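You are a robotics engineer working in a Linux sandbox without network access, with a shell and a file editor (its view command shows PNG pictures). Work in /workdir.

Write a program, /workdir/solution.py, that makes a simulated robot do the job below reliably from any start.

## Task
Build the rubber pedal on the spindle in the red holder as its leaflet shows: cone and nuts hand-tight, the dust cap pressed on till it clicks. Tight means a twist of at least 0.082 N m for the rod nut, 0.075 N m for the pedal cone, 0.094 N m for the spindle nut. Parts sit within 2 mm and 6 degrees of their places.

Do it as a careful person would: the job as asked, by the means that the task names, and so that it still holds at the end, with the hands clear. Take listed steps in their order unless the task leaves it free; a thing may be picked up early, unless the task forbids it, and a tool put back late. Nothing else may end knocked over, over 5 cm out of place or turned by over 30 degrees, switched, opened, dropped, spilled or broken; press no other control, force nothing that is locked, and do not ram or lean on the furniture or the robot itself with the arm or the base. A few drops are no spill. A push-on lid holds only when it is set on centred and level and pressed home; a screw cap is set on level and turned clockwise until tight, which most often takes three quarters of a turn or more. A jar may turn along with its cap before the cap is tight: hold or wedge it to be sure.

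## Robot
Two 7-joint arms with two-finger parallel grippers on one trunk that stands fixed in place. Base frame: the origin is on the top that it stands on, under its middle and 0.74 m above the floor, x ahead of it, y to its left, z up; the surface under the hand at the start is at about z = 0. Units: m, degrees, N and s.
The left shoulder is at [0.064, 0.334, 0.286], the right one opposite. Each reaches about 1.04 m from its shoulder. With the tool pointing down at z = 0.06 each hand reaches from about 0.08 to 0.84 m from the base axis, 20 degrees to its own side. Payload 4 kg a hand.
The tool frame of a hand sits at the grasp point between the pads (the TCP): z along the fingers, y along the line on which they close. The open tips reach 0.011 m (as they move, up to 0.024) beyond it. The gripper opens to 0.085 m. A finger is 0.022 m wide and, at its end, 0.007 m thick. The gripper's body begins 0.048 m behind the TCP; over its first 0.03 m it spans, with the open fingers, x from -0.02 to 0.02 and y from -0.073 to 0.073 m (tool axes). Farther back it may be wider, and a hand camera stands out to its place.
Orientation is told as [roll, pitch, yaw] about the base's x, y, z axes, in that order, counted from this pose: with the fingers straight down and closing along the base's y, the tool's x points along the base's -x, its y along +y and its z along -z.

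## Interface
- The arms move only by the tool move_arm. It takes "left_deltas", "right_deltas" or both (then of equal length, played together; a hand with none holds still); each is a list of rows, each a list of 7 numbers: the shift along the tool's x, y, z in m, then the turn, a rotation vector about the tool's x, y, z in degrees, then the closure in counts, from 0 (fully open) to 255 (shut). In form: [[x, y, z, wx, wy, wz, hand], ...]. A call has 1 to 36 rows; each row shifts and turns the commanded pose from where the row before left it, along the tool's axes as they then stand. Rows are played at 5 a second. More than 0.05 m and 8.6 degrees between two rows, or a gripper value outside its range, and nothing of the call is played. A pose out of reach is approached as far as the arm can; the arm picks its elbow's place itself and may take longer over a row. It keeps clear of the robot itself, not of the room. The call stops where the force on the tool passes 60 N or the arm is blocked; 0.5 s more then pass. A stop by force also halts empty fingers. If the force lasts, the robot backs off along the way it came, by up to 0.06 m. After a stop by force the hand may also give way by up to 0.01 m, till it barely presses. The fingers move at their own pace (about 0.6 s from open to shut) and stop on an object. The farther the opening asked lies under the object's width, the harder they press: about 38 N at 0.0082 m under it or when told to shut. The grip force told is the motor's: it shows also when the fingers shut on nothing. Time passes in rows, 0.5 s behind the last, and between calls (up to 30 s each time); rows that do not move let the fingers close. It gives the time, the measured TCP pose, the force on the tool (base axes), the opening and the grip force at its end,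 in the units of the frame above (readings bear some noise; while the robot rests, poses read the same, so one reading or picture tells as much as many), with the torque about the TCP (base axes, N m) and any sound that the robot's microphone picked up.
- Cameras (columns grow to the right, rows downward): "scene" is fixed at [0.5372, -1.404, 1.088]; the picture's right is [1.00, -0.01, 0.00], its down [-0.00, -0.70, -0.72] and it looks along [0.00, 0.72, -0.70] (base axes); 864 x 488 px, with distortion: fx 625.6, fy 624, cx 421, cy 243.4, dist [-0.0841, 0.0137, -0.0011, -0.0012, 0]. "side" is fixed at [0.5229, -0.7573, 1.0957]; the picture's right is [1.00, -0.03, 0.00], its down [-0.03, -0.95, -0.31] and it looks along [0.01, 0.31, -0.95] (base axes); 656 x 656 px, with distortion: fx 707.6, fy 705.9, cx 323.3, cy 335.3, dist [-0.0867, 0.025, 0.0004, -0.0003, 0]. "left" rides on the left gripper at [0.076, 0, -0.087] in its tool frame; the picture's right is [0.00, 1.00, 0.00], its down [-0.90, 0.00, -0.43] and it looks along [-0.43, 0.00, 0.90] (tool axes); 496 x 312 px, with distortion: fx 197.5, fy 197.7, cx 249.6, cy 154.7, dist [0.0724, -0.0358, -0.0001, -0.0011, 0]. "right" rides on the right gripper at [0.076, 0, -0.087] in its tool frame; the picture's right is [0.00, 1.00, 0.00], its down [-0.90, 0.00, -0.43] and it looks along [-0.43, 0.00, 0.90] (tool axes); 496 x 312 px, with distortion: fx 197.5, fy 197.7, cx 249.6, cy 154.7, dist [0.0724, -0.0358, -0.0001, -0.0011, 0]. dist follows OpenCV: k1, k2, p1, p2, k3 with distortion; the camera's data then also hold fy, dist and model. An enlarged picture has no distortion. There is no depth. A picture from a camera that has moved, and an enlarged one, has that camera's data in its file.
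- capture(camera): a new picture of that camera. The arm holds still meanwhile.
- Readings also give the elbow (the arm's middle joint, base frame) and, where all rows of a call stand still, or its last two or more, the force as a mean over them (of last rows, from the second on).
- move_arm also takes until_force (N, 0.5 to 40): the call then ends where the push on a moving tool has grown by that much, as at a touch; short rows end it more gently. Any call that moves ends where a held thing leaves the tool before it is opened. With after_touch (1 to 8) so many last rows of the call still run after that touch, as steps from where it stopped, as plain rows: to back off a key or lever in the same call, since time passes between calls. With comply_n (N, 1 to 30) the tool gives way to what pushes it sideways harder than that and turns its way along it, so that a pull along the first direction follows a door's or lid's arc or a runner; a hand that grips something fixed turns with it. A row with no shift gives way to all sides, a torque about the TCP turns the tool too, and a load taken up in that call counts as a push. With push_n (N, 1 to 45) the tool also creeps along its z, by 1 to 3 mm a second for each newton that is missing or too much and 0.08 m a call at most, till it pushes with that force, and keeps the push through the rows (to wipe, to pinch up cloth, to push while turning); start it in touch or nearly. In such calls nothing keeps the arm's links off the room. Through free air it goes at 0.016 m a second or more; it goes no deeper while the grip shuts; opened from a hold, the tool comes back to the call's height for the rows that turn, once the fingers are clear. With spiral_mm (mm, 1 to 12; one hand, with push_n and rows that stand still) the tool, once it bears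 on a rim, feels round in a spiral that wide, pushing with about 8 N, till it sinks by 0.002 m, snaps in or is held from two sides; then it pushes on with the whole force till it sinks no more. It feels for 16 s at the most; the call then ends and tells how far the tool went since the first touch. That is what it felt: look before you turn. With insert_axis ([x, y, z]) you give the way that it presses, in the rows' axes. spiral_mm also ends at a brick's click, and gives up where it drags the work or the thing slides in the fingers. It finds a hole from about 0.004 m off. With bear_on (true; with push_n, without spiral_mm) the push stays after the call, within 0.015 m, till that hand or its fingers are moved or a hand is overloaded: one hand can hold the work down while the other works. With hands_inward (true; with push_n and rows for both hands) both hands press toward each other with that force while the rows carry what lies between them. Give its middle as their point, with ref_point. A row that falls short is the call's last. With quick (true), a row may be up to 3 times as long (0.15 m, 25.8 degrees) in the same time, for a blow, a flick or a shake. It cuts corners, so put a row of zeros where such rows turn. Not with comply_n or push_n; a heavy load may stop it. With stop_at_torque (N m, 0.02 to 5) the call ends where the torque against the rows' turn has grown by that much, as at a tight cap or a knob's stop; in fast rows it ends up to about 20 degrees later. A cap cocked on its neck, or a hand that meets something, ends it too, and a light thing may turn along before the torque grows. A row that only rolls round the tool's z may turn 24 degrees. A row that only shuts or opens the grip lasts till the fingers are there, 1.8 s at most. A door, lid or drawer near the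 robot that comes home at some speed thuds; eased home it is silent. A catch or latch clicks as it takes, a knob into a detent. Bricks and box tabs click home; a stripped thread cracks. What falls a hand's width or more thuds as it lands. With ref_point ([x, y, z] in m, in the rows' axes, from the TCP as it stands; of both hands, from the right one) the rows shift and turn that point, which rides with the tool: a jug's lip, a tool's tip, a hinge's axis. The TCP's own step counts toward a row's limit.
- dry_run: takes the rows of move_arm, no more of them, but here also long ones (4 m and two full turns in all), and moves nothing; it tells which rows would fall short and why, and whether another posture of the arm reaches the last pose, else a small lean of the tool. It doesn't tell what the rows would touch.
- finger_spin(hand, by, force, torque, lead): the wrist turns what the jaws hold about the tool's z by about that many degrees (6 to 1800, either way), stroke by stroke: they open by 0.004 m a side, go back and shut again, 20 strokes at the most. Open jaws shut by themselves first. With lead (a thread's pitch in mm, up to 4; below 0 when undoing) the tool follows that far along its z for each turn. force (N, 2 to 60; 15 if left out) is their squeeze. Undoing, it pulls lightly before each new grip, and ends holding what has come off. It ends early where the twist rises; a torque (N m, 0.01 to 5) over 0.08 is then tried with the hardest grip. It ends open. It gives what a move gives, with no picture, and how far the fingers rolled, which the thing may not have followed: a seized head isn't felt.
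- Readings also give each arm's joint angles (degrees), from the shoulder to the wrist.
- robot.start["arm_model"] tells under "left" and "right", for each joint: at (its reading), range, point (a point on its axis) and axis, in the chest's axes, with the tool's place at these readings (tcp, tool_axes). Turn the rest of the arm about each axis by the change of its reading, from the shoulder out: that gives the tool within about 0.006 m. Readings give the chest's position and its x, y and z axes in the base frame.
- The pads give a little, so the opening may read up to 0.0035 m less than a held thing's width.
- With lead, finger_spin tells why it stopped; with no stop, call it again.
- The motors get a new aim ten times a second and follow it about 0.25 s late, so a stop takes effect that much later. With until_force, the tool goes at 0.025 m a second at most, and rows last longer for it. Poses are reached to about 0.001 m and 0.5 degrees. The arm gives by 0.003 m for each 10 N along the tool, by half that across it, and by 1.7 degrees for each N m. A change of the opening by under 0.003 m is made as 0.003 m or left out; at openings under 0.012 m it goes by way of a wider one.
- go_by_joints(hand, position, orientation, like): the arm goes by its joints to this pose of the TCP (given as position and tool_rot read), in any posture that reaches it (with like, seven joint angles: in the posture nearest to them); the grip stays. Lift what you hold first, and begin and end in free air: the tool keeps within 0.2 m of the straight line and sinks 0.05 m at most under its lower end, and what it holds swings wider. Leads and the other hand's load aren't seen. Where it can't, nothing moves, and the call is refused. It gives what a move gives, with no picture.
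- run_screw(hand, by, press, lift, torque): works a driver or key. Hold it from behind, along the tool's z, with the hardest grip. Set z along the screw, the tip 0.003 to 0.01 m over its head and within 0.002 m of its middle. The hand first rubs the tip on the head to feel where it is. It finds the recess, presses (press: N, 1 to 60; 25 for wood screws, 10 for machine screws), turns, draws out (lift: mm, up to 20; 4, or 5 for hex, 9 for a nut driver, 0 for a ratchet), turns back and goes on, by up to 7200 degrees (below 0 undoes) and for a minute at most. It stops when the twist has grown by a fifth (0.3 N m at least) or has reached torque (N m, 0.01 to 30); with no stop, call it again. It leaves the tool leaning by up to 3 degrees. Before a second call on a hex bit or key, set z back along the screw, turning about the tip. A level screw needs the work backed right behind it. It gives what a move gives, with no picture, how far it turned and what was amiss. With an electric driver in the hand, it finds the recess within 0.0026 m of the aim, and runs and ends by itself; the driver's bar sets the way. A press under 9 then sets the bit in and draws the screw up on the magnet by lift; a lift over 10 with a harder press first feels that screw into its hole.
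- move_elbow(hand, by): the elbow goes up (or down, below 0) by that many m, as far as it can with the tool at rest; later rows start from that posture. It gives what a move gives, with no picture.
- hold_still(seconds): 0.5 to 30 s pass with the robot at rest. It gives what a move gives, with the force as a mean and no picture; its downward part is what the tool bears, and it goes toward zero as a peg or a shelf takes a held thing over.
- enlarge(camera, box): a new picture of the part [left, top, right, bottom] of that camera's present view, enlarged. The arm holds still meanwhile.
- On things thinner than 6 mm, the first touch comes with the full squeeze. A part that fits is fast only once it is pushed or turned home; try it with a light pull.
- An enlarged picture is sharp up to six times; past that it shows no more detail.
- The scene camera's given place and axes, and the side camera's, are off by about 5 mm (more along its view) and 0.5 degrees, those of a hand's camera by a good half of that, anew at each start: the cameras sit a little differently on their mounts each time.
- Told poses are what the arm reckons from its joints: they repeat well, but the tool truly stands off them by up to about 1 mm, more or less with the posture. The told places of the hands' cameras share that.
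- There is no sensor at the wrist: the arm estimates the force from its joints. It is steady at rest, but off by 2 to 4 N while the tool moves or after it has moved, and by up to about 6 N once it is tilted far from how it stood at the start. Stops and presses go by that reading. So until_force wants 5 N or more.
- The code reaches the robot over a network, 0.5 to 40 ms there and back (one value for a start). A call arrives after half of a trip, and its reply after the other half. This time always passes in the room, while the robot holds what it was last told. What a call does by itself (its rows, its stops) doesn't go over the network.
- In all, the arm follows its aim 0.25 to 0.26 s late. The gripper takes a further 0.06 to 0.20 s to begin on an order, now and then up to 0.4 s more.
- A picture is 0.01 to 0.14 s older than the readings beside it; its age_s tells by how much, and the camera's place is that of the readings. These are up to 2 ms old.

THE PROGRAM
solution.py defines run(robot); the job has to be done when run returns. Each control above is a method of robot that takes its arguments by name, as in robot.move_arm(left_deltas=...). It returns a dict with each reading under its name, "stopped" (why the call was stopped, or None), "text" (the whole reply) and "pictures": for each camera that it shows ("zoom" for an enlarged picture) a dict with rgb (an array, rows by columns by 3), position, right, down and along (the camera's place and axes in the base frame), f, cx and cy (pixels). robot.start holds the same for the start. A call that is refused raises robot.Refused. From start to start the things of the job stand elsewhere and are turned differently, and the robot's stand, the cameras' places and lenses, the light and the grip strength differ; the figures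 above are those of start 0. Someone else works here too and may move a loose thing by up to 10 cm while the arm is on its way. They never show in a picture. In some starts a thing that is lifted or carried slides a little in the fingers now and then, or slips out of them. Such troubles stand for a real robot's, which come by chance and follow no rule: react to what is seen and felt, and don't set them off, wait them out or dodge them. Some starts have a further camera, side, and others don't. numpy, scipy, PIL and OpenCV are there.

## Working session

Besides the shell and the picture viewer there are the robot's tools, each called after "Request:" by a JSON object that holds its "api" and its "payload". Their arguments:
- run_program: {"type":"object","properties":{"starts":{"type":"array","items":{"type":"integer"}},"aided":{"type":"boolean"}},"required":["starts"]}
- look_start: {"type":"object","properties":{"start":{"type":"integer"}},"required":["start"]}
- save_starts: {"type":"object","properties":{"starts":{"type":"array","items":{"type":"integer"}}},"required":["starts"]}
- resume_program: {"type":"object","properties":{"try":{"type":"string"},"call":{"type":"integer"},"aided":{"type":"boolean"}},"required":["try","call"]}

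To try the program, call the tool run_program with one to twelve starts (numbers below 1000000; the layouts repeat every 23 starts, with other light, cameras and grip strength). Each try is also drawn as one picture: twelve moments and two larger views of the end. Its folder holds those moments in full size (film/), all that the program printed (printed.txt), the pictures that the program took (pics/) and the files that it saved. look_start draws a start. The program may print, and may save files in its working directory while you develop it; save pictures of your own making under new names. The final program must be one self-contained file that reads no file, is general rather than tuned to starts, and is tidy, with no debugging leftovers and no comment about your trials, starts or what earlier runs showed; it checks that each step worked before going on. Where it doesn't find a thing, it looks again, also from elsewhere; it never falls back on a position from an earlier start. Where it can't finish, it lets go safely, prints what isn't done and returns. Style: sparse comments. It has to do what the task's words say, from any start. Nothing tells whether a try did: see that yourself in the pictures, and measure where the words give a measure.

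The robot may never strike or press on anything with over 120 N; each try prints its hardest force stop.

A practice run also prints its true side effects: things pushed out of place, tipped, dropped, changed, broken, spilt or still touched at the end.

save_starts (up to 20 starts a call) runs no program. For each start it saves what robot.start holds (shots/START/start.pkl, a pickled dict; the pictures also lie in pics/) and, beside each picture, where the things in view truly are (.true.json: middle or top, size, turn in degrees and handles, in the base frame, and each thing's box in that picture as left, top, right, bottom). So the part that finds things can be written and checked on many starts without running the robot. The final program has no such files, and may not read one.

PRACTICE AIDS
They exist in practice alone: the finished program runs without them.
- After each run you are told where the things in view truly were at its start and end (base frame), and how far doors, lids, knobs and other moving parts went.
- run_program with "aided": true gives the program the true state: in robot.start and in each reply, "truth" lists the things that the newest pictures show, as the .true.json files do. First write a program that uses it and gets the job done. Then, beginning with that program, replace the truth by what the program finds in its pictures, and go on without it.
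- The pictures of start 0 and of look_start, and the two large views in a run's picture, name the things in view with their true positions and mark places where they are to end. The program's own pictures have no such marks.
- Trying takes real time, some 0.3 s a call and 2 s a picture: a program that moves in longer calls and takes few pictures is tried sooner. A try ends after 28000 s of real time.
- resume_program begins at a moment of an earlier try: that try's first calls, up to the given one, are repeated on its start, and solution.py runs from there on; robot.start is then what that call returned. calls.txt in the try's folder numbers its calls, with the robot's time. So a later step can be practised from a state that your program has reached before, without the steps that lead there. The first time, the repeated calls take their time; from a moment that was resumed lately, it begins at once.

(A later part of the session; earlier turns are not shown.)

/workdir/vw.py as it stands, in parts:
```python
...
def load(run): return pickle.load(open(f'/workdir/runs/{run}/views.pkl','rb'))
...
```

Request:
{"api": "run_program", "payload": {"starts": [1,2], "aided": true}}

```text
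start 1: the program ran to its end; ended at 39 s after 66 calls; force stops 0; side effects: none; picture: runs/007_start1/film.png
truly, at the start (base frame, m): dust seal middle [0.433, -0.249, 0.021], turned -61.0 degrees; pedal ball race middle [0.453, -0.285, 0.021], turned -61.0 degrees; inner plate middle [0.554, -0.396, 0.043], turned -134.0 degrees; pedal barrel middle [0.52, -0.225, 0.033], turned 160.0 degrees; tread block middle [0.476, -0.123, 0.033], turned -42.0 degrees; tread block middle [0.525, -0.008, 0.033], turned -139.0 degrees; pedal reflector middle [0.784, -0.333, 0.031], turned -35.0 degrees; pedal reflector middle [0.825, -0.361, 0.031], turned -35.0 degrees; outer plate middle [0.921, -0.482, 0.014], turned -54.0 degrees; race cup middle [0.669, -0.439, 0.005], turned 24.0 degrees; pedal ball race middle [0.473, -0.322, 0.021], turned -61.0 degrees; brass washer middle [0.493, -0.359, 0.02], turned -61.0 degrees; rod nut middle [0.733, -0.394, 0.004], turned -49.0 degrees; rod nut middle [0.592, -0.214, 0.004], turned -95.0 degrees; pedal cone middle [0.656, -0.193, 0.007], turned -68.0 degrees; spindle nut middle [0.709, -0.67, 0.004], turned -121.0 degrees
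truly, at the end (base frame, m): dust seal middle [0.433, -0.249, 0.021], turned -61.0 degrees; pedal ball race middle [0.453, -0.285, 0.021], turned -61.0 degrees; inner plate middle [0.554, -0.396, 0.043], turned -134.0 degrees; pedal barrel middle [0.52, -0.225, 0.033], turned 160.0 degrees; tread block middle [0.476, -0.123, 0.033], turned -42.0 degrees; tread block middle [0.525, -0.008, 0.033], turned -139.0 degrees; pedal reflector middle [0.784, -0.333, 0.031], turned -35.0 degrees; pedal reflector middle [0.825, -0.361, 0.031], turned -35.0 degrees; outer plate middle [0.921, -0.482, 0.014], turned -54.0 degrees; race cup middle [0.669, -0.439, 0.005], turned 24.0 degrees; pedal ball race middle [0.473, -0.322, 0.021], turned -61.0 degrees; brass washer middle [0.493, -0.359, 0.02], turned -61.0 degrees; rod nut middle [0.733, -0.394, 0.004], turned -49.0 degrees; rod nut middle [0.592, -0.214, 0.004], turned -95.0 degrees; pedal cone middle [0.656, -0.193, 0.007], turned -68.0 degrees; spindle nut middle [0.709, -0.67, 0.004], turned -121.0 degrees
[(np.float32(0.86), array([ 662.42, -316.05,   11.  ]), np.int64(-44))]

start 2: the program ran to its end; ended at 41 s after 68 calls; force stops 0; side effects: none; picture: runs/007_start2/film.png
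truly, at the start (base frame, m): dust seal middle [0.411, -0.263, 0.021], turned -50.0 degrees; pedal ball race middle [0.438, -0.295, 0.021], turned -50.0 degrees; inner plate middle [0.712, -0.455, 0.043], turned 42.0 degrees; pedal barrel middle [0.59, -0.508, 0.033], turned -18.0 degrees; tread block middle [0.533, -0.418, 0.033], turned 98.0 degrees; tread block middle [0.604, -0.115, 0.033], turned 137.0 degrees; pedal reflector middle [0.77, -0.33, 0.031], turned -72.0 degrees; pedal reflector middle [0.785, -0.377, 0.031], turned -72.0 degrees; outer plate middle [0.918, -0.447, 0.014], turned -59.0 degrees; race cup middle [1.012, -0.367, 0.005], turned 37.0 degrees; pedal ball race middle [0.465, -0.327, 0.021], turned -50.0 degrees; brass washer middle [0.492, -0.36, 0.02], turned -50.0 degrees; rod nut middle [0.629, -0.411, 0.004], turned 131.0 degrees; rod nut middle [0.759, -0.531, 0.004], turned 128.0 degrees; pedal cone middle [0.55, -0.179, 0.007], turned 74.0 degrees; spindle nut middle [0.606, -0.549, 0.004], turned -180.0 degrees
truly, at the end (base frame, m): dust seal middle [0.411, -0.263, 0.021], turned -50.0 degrees; pedal ball race middle [0.438, -0.295, 0.021], turned -50.0 degrees; inner plate middle [0.712, -0.455, 0.043], turned 42.0 degrees; pedal barrel middle [0.59, -0.508, 0.033], turned -18.0 degrees; tread block middle [0.533, -0.418, 0.033], turned 98.0 degrees; tread block middle [0.604, -0.115, 0.033], turned 137.0 degrees; pedal reflector middle [0.77, -0.33, 0.031], turned -72.0 degrees; pedal reflector middle [0.785, -0.377, 0.031], turned -72.0 degrees; outer plate middle [0.918, -0.447, 0.014], turned -59.0 degrees; race cup middle [1.012, -0.367, 0.005], turned 37.0 degrees; pedal ball race middle [0.465, -0.327, 0.021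], turned -50.0 degrees; brass washer middle [0.492, -0.36, 0.02], turned -50.0 degrees; rod nut middle [0.629, -0.411, 0.004], turned 131.0 degrees; rod nut middle [0.759, -0.531, 0.004], turned 128.0 degrees; pedal cone middle [0.55, -0.179, 0.007], turned 74.0 degrees; spindle nut middle [0.606, -0.549, 0.004], turned -180.0 degrees
[(np.float32(0.86), array([ 656.7 , -315.16,   11.  ]), np.int64(-44))]
```

```bash
cd /workdir && ls && cat src/a_motion.py
```

```text
exp
mk.sh
mont.py
pics
runs
shots
solution.py
src
start0
tmp
vw.py
"""Builds the rubber pedal on the spindle in the red holder, in the order of its leaflet.

Lengths are in mm and angles in degrees. The right hand does the work and finds everything with its own camera.
A hand's attitude is (heading, tilt, roll): the heading points to the camera's side, the tilt leans the fingers that way.
"""
import itertools

import cv2
import numpy as np
from scipy.spatial.transform import Rotation

UP = np.array([0., 0., 1.])
FLIP = np.diag([1., -1., -1.])
UPPER_ARM, FOREARM, WRIST_TO_TCP = 420.8, 314.3, 309.5


class Trouble(Exception):
    """A step went wrong in a way that another try may mend."""


def vec(*values):
    return np.array(values, float)


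def wrap(angle, period=360.):
    return (angle + period / 2) % period - period / 2


def turn(rotvec):
    return Rotation.from_rotvec(rotvec, degrees=True).as_matrix()


def about_z(angle):
    return turn([0, 0, angle])


def toward(angle):
    return about_z(angle)[:, 0]


def bearing(v):
    return np.degrees(np.arctan2(v[1], v[0]))


def angle_of(R):
    return np.degrees(Rotation.from_matrix(R).magnitude())


def attitude(angles):
    return Rotation.from_euler('ZYX', np.asarray(angles, float) * [1, -1, 1], degrees=True).as_matrix() @ FLIP


def angles_of(R):
    return Rotation.from_matrix(R @ FLIP).as_euler('ZYX', degrees=True) * [1, -1, 1]


def tip_reach(gap):
    """How far the fingertips stand beyond the TCP at this opening."""
    return np.sqrt(57.5 ** 2 - (gap / 2 - 5.65) ** 2) - 33


def closure(gap):
    return int(round(np.interp(gap, [0, 11.2, 25.3, 52, 85.3], [252, 220, 180, 100, 0])))


class Pose:
    def __init__(self, p, R=np.eye(3)):
        self.p, self.R = np.array(p, float), R

    def __call__(self, points):
        return np.asarray(points, float) @ self.R.T + self.p

    def __matmul__(self, other):
        return Pose(self(other.p), self.R @ other.R)

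    def inverse(self):
        return Pose(-self.R.T @ self.p, self.R.T)

    def moved(self, shift):
        return Pose(self.p + shift, self.R)

    @property
    def yaw(self):
        return bearing(self.R[:, 0])

    @property
    def lean(self):
        return np.degrees(np.arccos(np.clip(self.R[2, 2], -1, 1)))


class Hand:
    def __init__(self, robot, side):
        self.robot, self.side, self.count = robot, side, 0
        self.shoulder = 1000 * (vec(*robot.start['chest position']) + robot.start['arm_model'][side]['point'][1])
        self.read(robot.start)
        self.sync()

    def read(self, reply):
        def get(name):
            return np.array(reply[f'{self.side}_{name}'], float)
        R = Rotation.from_euler('xyz', get('tool_rot'), degrees=True).as_matrix() @ np.diag([-1., 1., -1.])
        self.pose = Pose(1000 * get('position'), R)
        self.joints, self.force, self.elbow = get('joint angles'), get('ft_force'), 1000 * get('elbow')
        self.gap, self.squeeze = 1000 * float(get('finger_gap')), float(get('grasp_force'))
        return reply

    def sync(self):
        """Takes the measured pose for the commanded one."""
        self.aim, self.angles = self.pose.p.copy(), angles_of(self.pose.R)
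        q = self.joints
        near = bearing(self.aim - self.shoulder) + q[6] + q[4] * np.cos(np.radians(q[5]))
        self.angles[0] = near + wrap(self.angles[0] - near)

    def unwound(self, pose):
        angles = angles_of(pose.R)
        ahead = bearing(pose.p - self.shoulder)
        angles[0] = ahead + wrap(angles[0] - ahead)
        return angles

    def posture(self, pose):
        """Wrist distance, wrist bend, wrist roll and elbow place with the elbow up."""
        z = pose.R[:, 2]
        wrist = pose.p - WRIST_TO_TCP * z
        span = np.linalg.norm(wrist - self.shoulder)
        out = (wrist - self.shoulder) / span
        side = np.cross(UP, out)
        along = min((span ** 2 + UPPER_ARM ** 2 - FOREARM ** 2) / (2 * span), UPPER_ARM)
        elbow = self.shoulder + along * out + np.sqrt(UPPER_ARM ** 2 - along ** 2) * np.cross(out, side) / np.linalg.norm(side)
        forearm = (wrist - elbow) / np.linalg.norm(wrist - elbow)
        hinge = np.cross(forearm, z)
        bend = np.degrees(np.arctan2(np.linalg.norm(hinge), forearm @ z))
        roll = np.degrees(np.arctan2(np.cross(hinge, pose.R[:, 1]) @ z, -hinge @ pose.R[:, 1]))
        return span, bend, roll, elbow

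    def reaches(self, pose, spare=0.):
        span, bend, roll, _ = self.posture(pose)
        return 265 + spare < span < 729 - spare and 12 + spare / 2 < bend < 112 and abs(roll) < 168 - spare / 2

    def rows(self, p, angles, step):
        shift, swing = p - self.aim, angles - self.angles
        n = int(max(1, np.ceil(np.linalg.norm(shift) / step), np.ceil(np.linalg.norm(swing) / 7.5)))
        rows, R = [], attitude(self.angles)
        for i in range(1, n + 1):
            after = attitude(self.angles + swing * i / n)
            spin = Rotation.from_matrix(R.T @ after).as_rotvec(degrees=True)
            rows.append([*(R.T @ shift / n / 1000).tolist(), *spin.tolist(), self.count])
            R = after
        self.aim, self.angles = np.array(p, float), np.array(angles, float)
        return rows

    def rest(self, n):
        return [[0, 0, 0, 0, 0, 0, self.count]] * n

    def play(self, rows, **options):
        """Plays the rows; returns why they were stopped, if they were."""
        for i in range(0, len(rows), 36):
            self.reply = self.read(self.robot.move_arm(**{f'{self.side}_deltas': rows[i:i + 36]}, **options))
            if self.reply['stopped']:
                self.sync()
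                return self.reply['stopped']
        return None

    def off_aim(self):
        return np.linalg.norm(self.pose.p - self.aim) > 2.5 or angle_of(self.pose.R.T @ attitude(self.angles)) > 0.9

    def move(self, *poses, step=35.):
        """Goes through the poses in free air."""
        for _ in range(3):
            rows = [row for pose in poses for row in self.rows(pose.p, self.unwound(pose), step)]
            stopped = self.play(rows + self.rest(1))
            if stopped:
                raise Trouble(f'a move was stopped: {stopped}')
            if not self.off_aim():
                return
            self.sync()
            self.raise_elbow(5)
            poses = poses[-1:]
        raise Trouble('a pose is out of reach')

    def raise_elbow(self, sag=25.):
        if self.posture(self.pose)[3][2] - self.elbow[2] > sag:
            self.read(self.robot.move_elbow(hand=self.side, by=0.3))

    def grip(self, gap):
        self.count = closure(gap) if gap > 0 else 255
        self.play(self.rest(1))
```

```bash
cd /workdir && cat src/b_vision.py && cat exp/dev.py && cat exp/e4.py && cat vw.py && cat mk.sh
```

```text
# Cameras and edge models. A model is an array of rows: a point on an edge, then the edge's direction.

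def circle(radius, z, centre=(0, 0), n=40):
    a = 2 * np.pi * (np.arange(n) + 0.5) / n
    c, s = np.cos(a), np.sin(a)
    return np.c_[centre[0] + radius * c, centre[1] + radius * s, np.full(n, float(z)), -s, c, np.zeros(n)]


def line(a, b, n=8, margin=0.12):
    a, b = vec(*a), vec(*b)
    return np.c_[a + (b - a) * np.linspace(margin, 1 - margin, n)[:, None], np.tile((b - a) / np.linalg.norm(b - a), (n, 1))]


def polygon(corners, z, spacing=1.5):
    sides = zip(corners, np.roll(corners, -1, 0))
    return np.vstack([line([*a, z], [*b, z], int(np.clip(np.linalg.norm(np.subtract(a, b)) / spacing, 2, 16)))
                      for a, b in sides])


def hexagon(flats, z, centre=(0, 0)):
    return polygon([centre + flats / 3 ** 0.5 * toward(a)[:2] for a in range(30, 390, 60)], z, 1.1)


def oblong(x, y, z, spacing=1.5):
    return polygon([(-x, -y), (x, -y), (x, y), (-x, y)], z, spacing)


def flanks(eye, radius, low, high, centre=(0, 0), n=10):
    """The two outlines of an upright cylinder as seen from eye."""
    away = eye[:2] - centre
    spread = np.degrees(np.arccos(min(1., radius / (np.linalg.norm(away) + 1e-9))))
    if spread < 65:
        return np.zeros((0, 6))
    feet = [centre + radius * toward(bearing(away) + s * spread)[:2] for s in (-1, 1)]
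    return np.vstack([line([*f, low], [*f, high], n) for f in feet])


def placed(model, pose):
    return np.c_[pose(model[:, :3]), model[:, 3:] @ pose.R.T]


def sample(image, uv):
    flat = np.asarray(uv, np.float32).reshape(-1, uv.shape[-2], 2)
    out = cv2.remap(image, flat[..., 0], flat[..., 1], cv2.INTER_LINEAR, borderMode=cv2.BORDER_REPLICATE)
    return out.reshape(uv.shape[:-1] + image.shape[2:])


def edge_field(image, floor):
    """Edge directions as doubled angles, with a length near 1 wherever the contrast is well over floor."""
    gx, gy = (cv2.Sobel(image, cv2.CV_32F, *d, scale=1 / 8) for d in ((1, 0), (0, 1)))
    xx, yy, xy = (gx * gx).sum(2), (gy * gy).sum(2), (gx * gy).sum(2)
    return np.dstack([xx - yy, 2 * xy]) / (xx + yy + floor ** 2)[..., None]


class View:
    """An undistorted picture with its camera's pose (x right, y down, z along)."""

    def __init__(self, picture, tool, correction):
        self.rgb, self.f, self.centre = picture['rgb'], picture['f'], vec(picture['cx'], picture['cy'])
        self.image = cv2.GaussianBlur(self.rgb.astype(np.float32), (0, 0), 0.8)
        self.size = vec(*self.rgb.shape[1::-1])
        u, _, vt = np.linalg.svd(np.c_[picture['right'], picture['down'], picture['along']])
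        self.told, self.tool = Pose(1000 * vec(*picture['position']), u @ vt), tool
        self.camera = self.told @ correction

    def project(self, points):
        d = (points - self.camera.p) @ self.camera.R
        return d[..., :2] / np.maximum(d[..., 2:], 1.) * self.f + self.centre

    def on_level(self, uv, z):
        x = (np.asarray(uv, float) - self.centre) / self.f
        ray = np.concatenate([x, np.ones_like(x[..., :1])], -1) @ self.camera.R.T
        return self.camera.p + ray * (z - self.camera.p[2]) / np.minimum(ray[..., 2:], -1e-3)

    def inside(self, uv, border=3):
        return np.all((uv > border) & (uv < self.size - 1 - border), -1)

    def colours(self, points):
        return sample(self.image, self.project(points))

    def trace(self, model):
        uv = self.project(model[..., :3])
        along = self.project(model[..., :3] + 0.1 * model[..., 3:]) - uv
        return uv, along / (np.linalg.norm(along, axis=-1, keepdims=True) + 1e-9)

    def edges(self, model, reach):
        """The picture's edge next to each model point, the normals, and weights by contrast."""
        uv, along = self.trace(model)
        normal = along[:, ::-1] * [1, -1]
        k = np.arange(-reach - 1.5, reach + 1.6, 0.5)
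        across = uv[:, None] + normal[:, None] * k[:, None]
        profile = sum(sample(self.image, across + s * along[:, None]) for s in (-1.5, 0, 1.5)) / 3
        slope, k = np.linalg.norm(profile[:, 4:] - profile[:, :-4], axis=2) / 2, k[2:-2]
        peak = (slope[:, 1:-1] >= slope[:, 2:]) & (slope[:, 1:-1] > slope[:, :-2])
        merit = peak * np.sqrt(slope[:, 1:-1]) * np.exp(-0.75 * (k[1:-1] / reach) ** 2)
        i, j = np.arange(len(uv)), merit.argmax(1) + 1
        a, b, c = slope[i, j - 1], slope[i, j], slope[i, j + 1]
        offset = k[j] + 0.5 * np.clip(0.5 * (a - c) / np.minimum(a - 2 * b + c, -1e-6), -1, 1)
        weight = peak.any(1) * np.clip((b - 2) / 5, 0, 1) * self.inside(uv)
        return uv + normal * offset[:, None], normal, weight

    def agreement(self, models, blur=1.):
        """How well each of a stack of models lies on edges of the picture, 1 at best."""
        field = edge_field(cv2.GaussianBlur(self.image, (0, 0), blur), 3. / (1 + blur / 2))
        uv, along = self.trace(models)
        doubled = np.stack([along[..., 1] ** 2 - along[..., 0] ** 2, -2 * along[..., 0] * along[..., 1]], -1)
        return ((sample(field, uv) * doubled).sum(-1) * self.inside(uv)).mean(-1)

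    def top_down(self, centre, z, half, pixel):
        """The picture redrawn on the level z: the image, its mask and the place of each pixel."""
        x, y = np.meshgrid(*(np.arange(-h, h + pixel / 2, pixel) for h in half))
        places = np.dstack([x + centre[0], y + centre[1], np.full_like(x, z)])
        uv = self.project(places)
        shrink = pixel * self.f / np.linalg.norm(self.camera.p - [*centre[:2], z])
        image = cv2.GaussianBlur(self.image, (0, 0), shrink / 2) if shrink > 1.3 else self.image
        return sample(image, uv), self.inside(uv, 1), places

    def match(self, model, centre, z, half, pixel, yaws):
        """Scores a flat model at every place on the level z; returns the scores, their yaws and the places."""
        size = np.linalg.norm(model[:, :2], axis=1).max()
        image, mask, places = self.top_down(centre, z, np.add(half, size + pixel), pixel)
        field = edge_field(cv2.GaussianBlur(image, (0, 0), 0.6), 2.5) * mask[..., None]
        n = int(np.ceil(size / pixel))
        scores = []
        for yaw in yaws:
            m = placed(model, Pose([0, 0, 0], about_z(yaw)))
            stencil = np.zeros((2 * n + 1, 2 * n + 1, 2), np.float32)
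            cell = np.round(m[:, :2] / pixel).astype(int) + n
            np.add.at(stencil, (cell[:, 1], cell[:, 0]), np.c_[m[:, 4] ** 2 - m[:, 3] ** 2, -2 * m[:, 3] * m[:, 4]])
            scores.append(cv2.matchTemplate(field.astype(np.float32), stencil, cv2.TM_CCORR) / len(m))
        return np.max(scores, 0), np.array(yaws)[np.argmax(scores, 0)], places[n:-n, n:-n]


def fit_edges(views, models_at, spread, reaches=(6, 4, 2.5, 2)):
    """Finds the x, zero to start with and of the given spread, that lays models_at(x) on the views' edges.

    Returns x and the share of model points that lie on an edge.
    """
    spread = np.asarray(spread, float)
    x = np.zeros(len(spread))

    def misses(at, found):
        return np.concatenate([((v.project(m[:, :3]) - f[0]) * f[1]).sum(1) for v, m, f in zip(views, models_at(at), found)])

    for reach in reaches:
        found = [v.edges(m, reach) for v, m in zip(views, models_at(x))]
        contrast = np.concatenate([f[2] for f in found])
        r = misses(x, found)
        J = np.stack([(misses(x + 1e-3 * d, found) - r) / 1e-3 for d in np.eye(len(x))], 1)
        dx = np.zeros(len(x))
        for i in range(8):
            scale = max(reach * 0.7 ** i, 0.35 * reach)
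            w = 0.3 * contrast / (1 + ((r + J @ dx) / scale) ** 2) ** 2
            dx = -np.linalg.solve(J.T @ (J * w[:, None]) + np.diag(spread ** -2.), J.T @ (w * r) + x / spread ** 2)
        x = x + dx
    return x, float(np.mean((contrast > 0.25) & (np.abs(misses(x, found)) < 1.2)))


def fit_pose(views, outline, start, spread, pivot=(0, 0, 0), reaches=(6, 4, 2.5, 2), axes=np.eye(3)):
    """Refines a pose. outline(eye) gives the model; spread limits the shifts along and turns about the axes."""
    models = [outline(start.inverse()(v.camera.p)) for v in views]
    centre = start(pivot)

    def pose_at(x):
        R = turn(axes @ x[3:])
        return Pose(centre + axes @ x[:3] + R @ (start.p - centre), R @ start.R)

    x, share = fit_edges(views, lambda at: [placed(m, pose_at(at)) for m in models], np.maximum(spread, 1e-3), reaches)
    return pose_at(x), share


class Camera:
    """The camera on a hand."""

    def __init__(self, hand):
        self.hand, self.lens = hand, hand.robot.start['pictures'][hand.side]
        self.correction = Pose([0, 0, 0])
        self.told = hand.pose.inverse() @ View(self.lens, hand.pose, self.correction).told

    @property
    def mount(self):
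        return self.told @ self.correction

    def pixel(self, tool, points):
        d = (tool @ self.mount).inverse()(points)
        x = d[..., :2] / np.maximum(d[..., 2:], 1.)
        r2 = np.minimum((x * x).sum(-1, keepdims=True), 2.)
        k = self.lens['dist']
        return x * (1 + k[0] * r2 + k[1] * r2 ** 2) * self.lens['f'] + [self.lens['cx'], self.lens['cy']]

    def look(self, points, margin=0., zoom=6.):
        """An enlarged picture that holds the points with a margin round them."""
        points = np.atleast_2d(points)
        size = vec(*self.lens['rgb'].shape[1::-1])
        uv = self.pixel(self.hand.pose, points)
        extra = margin * self.lens['f'] / np.linalg.norm(self.hand.pose(self.mount.p) - points.mean(0))
        half = size / 2 * np.clip(((np.ptp(uv, axis=0) + 2 * extra) / size).max(), 1 / zoom, 1)
        middle = np.clip((uv.min(0) + uv.max(0)) / 2, half, size - half)
        reply = self.hand.robot.enlarge(camera=self.hand.side, box=[*(middle - half).tolist(), *(middle + half).tolist()])
        return View(reply['pictures']['zoom'], self.hand.pose, self.correction)

    def tool_for(self, eye, angles):
        R = attitude(angles)
        return Pose(eye - R @ self.mount.p, R)


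import pickle, time, sys
np.set_printoptions(suppress=True,precision=2,linewidth=200)
VIEWS=[]; LABEL=['']
_look=Camera.look
def _dev_look(self,*a,**k):
    v=_look(self,*a,**k); v.label=LABEL[0]; v.gap=self.hand.gap; v.q=self.hand.joints
    VIEWS.append(dict(rgb=v.rgb,f=v.f,cx=v.centre[0],cy=v.centre[1],position=v.told.p/1000,right=v.told.R[:,0],down=v.told.R[:,1],along=v.told.R[:,2],label=v.label,gap=v.gap,q=v.q,p=v.tool.p,R=v.tool.R,cp=self.correction.p,cR=self.correction.R))
    v.n=len(VIEWS)-1
    return v
Camera.look=_dev_look
def dump(**k):
    pickle.dump(VIEWS,open('views.pkl','wb')); pickle.dump(k,open('extra.pkl','wb'))
HOLDER=np.vstack([hexagon(9.85,0,(i*49,j*27)) for i in(-1,1) for j in(-1,1)])
def run(robot):
    A=Hand(robot,'right'); L=Hand(robot,'left'); cam=Camera(A)
    out=(L.pose.p-L.shoulder)*[1,1,0]; p=L.shoulder*[1,1,0]+200*out/np.linalg.norm(out)+[0,0,500]
    L.play(L.rows(p,L.angles,40))
    A.move(cam.tool_for(vec(560,-420,480),[-10,15,0])); A.raise_elbow()
    LABEL[0]='wide'; v=cam.look(A.pose([0,0,300]),1000)
    im,mask,pl=v.top_down([650,-350],8,(350,350),2.)
    red=(mask&(im[...,0]>1.5*im[...,1])&(im[...,1]<1.35*im[...,2])&(im[...,0]>50)).astype(np.uint8)
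    red=cv2.morphologyEx(red,cv2.MORPH_CLOSE,np.ones((5,5)))
    n,l,st,ce=cv2.connectedComponentsWithStats(red); best=[]
    for k in range(1,n):
        if 4000<st[k,4]*4<14000:
            c=pl[l==k].mean(0); LABEL[0]='cand'; w=cam.look(c,90)
            s,y,P=w.match(HOLDER,c,11,(25,25),0.8,range(-90,90,2)); i=np.unravel_index(s.argmax(),s.shape); best.append((s[i],P[i],y[i]))
    print([(round(b[0],2),b[1],b[2]) for b in best]); _,H,yaw=max(best,key=lambda b:b[0]); H=H*[1,1,0]
    LABEL[0]='finger'
    for sy in (-1,1): cam.look(A.pose([[11,sy*46,11],[11,sy*46,-27]]),4)
    A.grip(30); A.grip(30); cam.look(A.pose([[11,19,24],[11,-19,-14]]),4); A.grip(85.3)
    base=Pose(H,about_z(yaw)); corners=base([[i*57,j*35,10] for i in(-1,1) for j in(-1,1)])
    LABEL[0]='cal'
    for hd,tilt,back,z in ((-110,0,30,260),(-100,30,0,300),(-50,0,60,260),(-10,30,-40,300),(0,0,0,290),(50,0,50,260),(70,25,0,320),(100,0,30,290)):
        t=cam.tool_for(H+toward(hd)*back+[0,0,z],[hd,tilt,0])
        if not A.reaches(t): print('skip',hd); continue
        A.move(t); A.raise_elbow(); cam.look(corners,4); cam.look(H+[0,0,138],10)
    LABEL[0]='survey'
    for u,w in ((-280,-60),(-130,-70),(40,-80),(230,-60)):
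        eye=base([u,w,400])
        for tilt in (15,25,35,45):
            t=cam.tool_for(eye,[25 if u<100 else 5,tilt,0])
            if A.reaches(t,5): break
        else: print('skip',u); continue
        A.move(t); A.raise_elbow()
        LABEL[0]='swide'; cam.look(A.pose([0,0,300]),1000); LABEL[0]='survey'
        for du in (-70,70):
            for dv in (-150,0,150): cam.look(base([u+du,dv,0]),0,3)
    dump(truth=robot.start['truth'],H=H,yaw=yaw)
import pickle,sys,cv2,numpy as np
def load(run): return pickle.load(open(f'/workdir/runs/{run}/views.pkl','rb'))
def sheet(ims,cols,out='/workdir/tmp/m1.png',scale=1.0,labels=None):
    ims=[cv2.resize(i,None,fx=scale,fy=scale,interpolation=cv2.INTER_AREA if scale<1 else cv2.INTER_CUBIC) for i in ims]
    h=max(i.shape[0] for i in ims); w=max(i.shape[1] for i in ims)
    M=np.zeros(((len(ims)+cols-1)//cols*h,cols*w,3),np.uint8)
    for k,i in enumerate(ims):
        i=np.ascontiguousarray(i if i.ndim==3 else np.dstack([i]*3))
        if labels: cv2.putText(i,str(labels[k]),(3,13),0,0.45,(255,255,0),1,cv2.LINE_AA)
        M[(k//cols)*h:(k//cols)*h+i.shape[0],(k%cols)*w:(k%cols)*w+i.shape[1]]=i
    cv2.imwrite(out,M[...,::-1])
if __name__=='__main__':
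    V=load(sys.argv[1])
    if len(sys.argv)==2: print([(i,v['label']) for i,v in enumerate(V)])
    else:
        idx=list(eval(sys.argv[2])); sheet([V[i]['rgb'] for i in idx],int(sys.argv[3]),scale=float(sys.argv[4]) if len(sys.argv)>4 else 1,labels=[f"{i} {V[i]['label']}" for i in idx],out=sys.argv[5] if len(sys.argv)>5 else '/workdir/tmp/m1.png')
#!/bin/bash
cat "$@" > /workdir/solution.py
```

View /workdir/start0/pics/000_side.png

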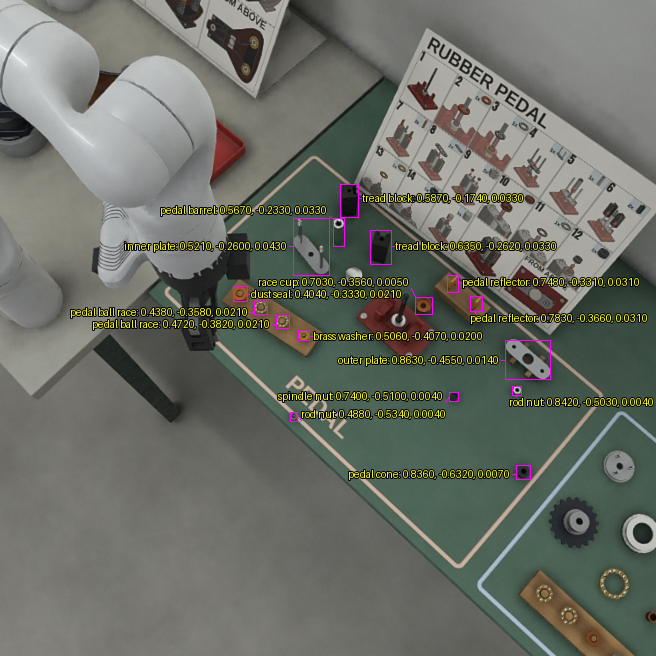

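```bash
cd /workdir && python3 vw.py 007_start1 && python3 -c "
import pickle
e=pickle.load(open('runs/007_start1/extra.pkl','rb'))
for t in e['truth']: print(t)
" | cut -c1-330; ls runs; ls runs/007_start1
```

```text
[(0, 'wide'), (1, 'cand'), (2, 'finger'), (3, 'finger'), (4, 'finger'), (5, 'cal'), (6, 'cal'), (7, 'cal'), (8, 'cal'), (9, 'cal'), (10, 'cal'), (11, 'cal'), (12, 'cal'), (13, 'cal'), (14, 'cal'), (15, 'cal'), (16, 'cal'), (17, 'cal'), (18, 'cal'), (19, 'cal'), (20, 'cal'), (21, 'swide'), (22, 'survey'), (23, 'survey'), (24, 'survey'), (25, 'survey'), (26, 'survey'), (27, 'survey'), (28, 'swide'), (29, 'survey'), (30, 'survey'), (31, 'survey'), (32, 'survey'), (33, 'survey'), (34, 'survey'), (35, 'swide'), (36, 'survey'), (37, 'survey'), (38, 'survey'), (39, 'survey'), (40, 'survey'), (41, 'survey'), (42, 'swide'), (43, 'survey'), (44, 'survey'), (45, 'survey'), (46, 'survey'), (47, 'survey'), (48, 'survey')]
{'name': 'dust seal', 'centre': [0.433, -0.249, 0.021], 'size': [0.024, 0.024, 0.004], 'yaw': -61.0, 'tilt': 0, 'foot_top_z': [0.019, 0.023]}
{'name': 'pedal ball race', 'centre': [0.453, -0.285, 0.021], 'size': [0.021, 0.021, 0.004], 'yaw': -61.0, 'tilt': 0, 'foot_top_z': [0.019, 0.023]}
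{'name': 'inner plate', 'centre': [0.554, -0.396, 0.043], 'size': [0.084, 0.026, 0.087], 'yaw': -134.0, 'tilt': 0, 'foot_top_z': [0.0, 0.087]}
{'name': 'pedal barrel', 'centre': [0.52, -0.225, 0.033], 'size': [0.017, 0.017, 0.066], 'yaw': 160.0, 'tilt': 0, 'foot_top_z': [0.0, 0.066]}
{'name': 'tread block', 'centre': [0.476, -0.123, 0.033], 'size': [0.025, 0.025, 0.066], 'yaw': -42.0, 'tilt': 0, 'foot_top_z': [0.0, 0.066]}
{'name': 'tread block', 'centre': [0.525, -0.008, 0.033], 'size': [0.025, 0.025, 0.066], 'yaw': -139.0, 'tilt': 0, 'foot_top_z': [0.0, 0.066]}
{'name': 'pedal reflector', 'centre': [0.784, -0.333, 0.031], 'size': [0.003, 0.015, 0.051], 'yaw': -35.0, 'tilt': 0, 'foot_top_z': [0.005, 0.056]}
{'name': 'pedal reflector', 'centre': [0.825, -0.361, 0.031], 'size': [0.003, 0.015, 0.051], 'yaw': -35.0, 'tilt': 0, 'foot_top_z': [0.005, 0.056]}
{'name': 'outer plate', 'centre': [0.921, -0.482, 0.014], 'size': [0.084, 0.026, 0.003], 'yaw': -54.0, 'tilt': 0, 'foot_top_z': [0.012, 0.015]}
{'name': 'race cup', 'centre': [0.669, -0.439, 0.005], 'size': [0.026, 0.026, 0.011], 'yaw': 24.0, 'tilt': 0, 'foot_top_z': [0.0, 0.011]}
{'name': 'pedal ball race', 'centre': [0.473, -0.322, 0.021], 'size': [0.021, 0.021, 0.004], 'yaw': -61.0, 'tilt': 0, 'foot_top_z': [0.019, 0.023]}
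{'name': 'brass washer', 'centre': [0.493, -0.359, 0.02], 'size': [0.018, 0.018, 0.002], 'yaw': -61.0, 'tilt': 0, 'foot_top_z': [0.019, 0.021]}
{'name': 'rod nut', 'centre': [0.733, -0.394, 0.004], 'size': [0.012, 0.014, 0.008], 'yaw': -49.0, 'tilt': 0, 'foot_top_z': [0.0, 0.008]}
{'name': 'rod nut', 'centre': [0.592, -0.214, 0.004], 'size': [0.012, 0.014, 0.008], 'yaw': -95.0, 'tilt': 0, 'foot_top_z': [0.0, 0.008]}
{'name': 'pedal cone', 'centre': [0.656, -0.193, 0.007], 'size': [0.019, 0.019, 0.013], 'yaw': -68.0, 'tilt': 0, 'foot_top_z': [0.0, 0.014]}
{'name': 'spindle nut', 'centre': [0.709, -0.67, 0.004], 'size': [0.013, 0.015, 0.007], 'yaw': -121.0, 'tilt': 0, 'foot_top_z': [0.0, 0.007]}
002_start0
003_start0
004_start0
005_start0
006_start0
007_start1
007_start2
calls.txt
extra.pkl
film
film.png
pics
printed.txt
solution.py
views.pkl
```

```bash
cd /workdir && python3 vw.py 007_start1 "[0,1,2,4,5,6,21,28,35,42,9,10]" 3 1 tmp/m1.png && python3 vw.py 007_start1 "list(range(22,28))+list(range(29,35))" 3 1 tmp/m2.png
```

```text
(no output)
```

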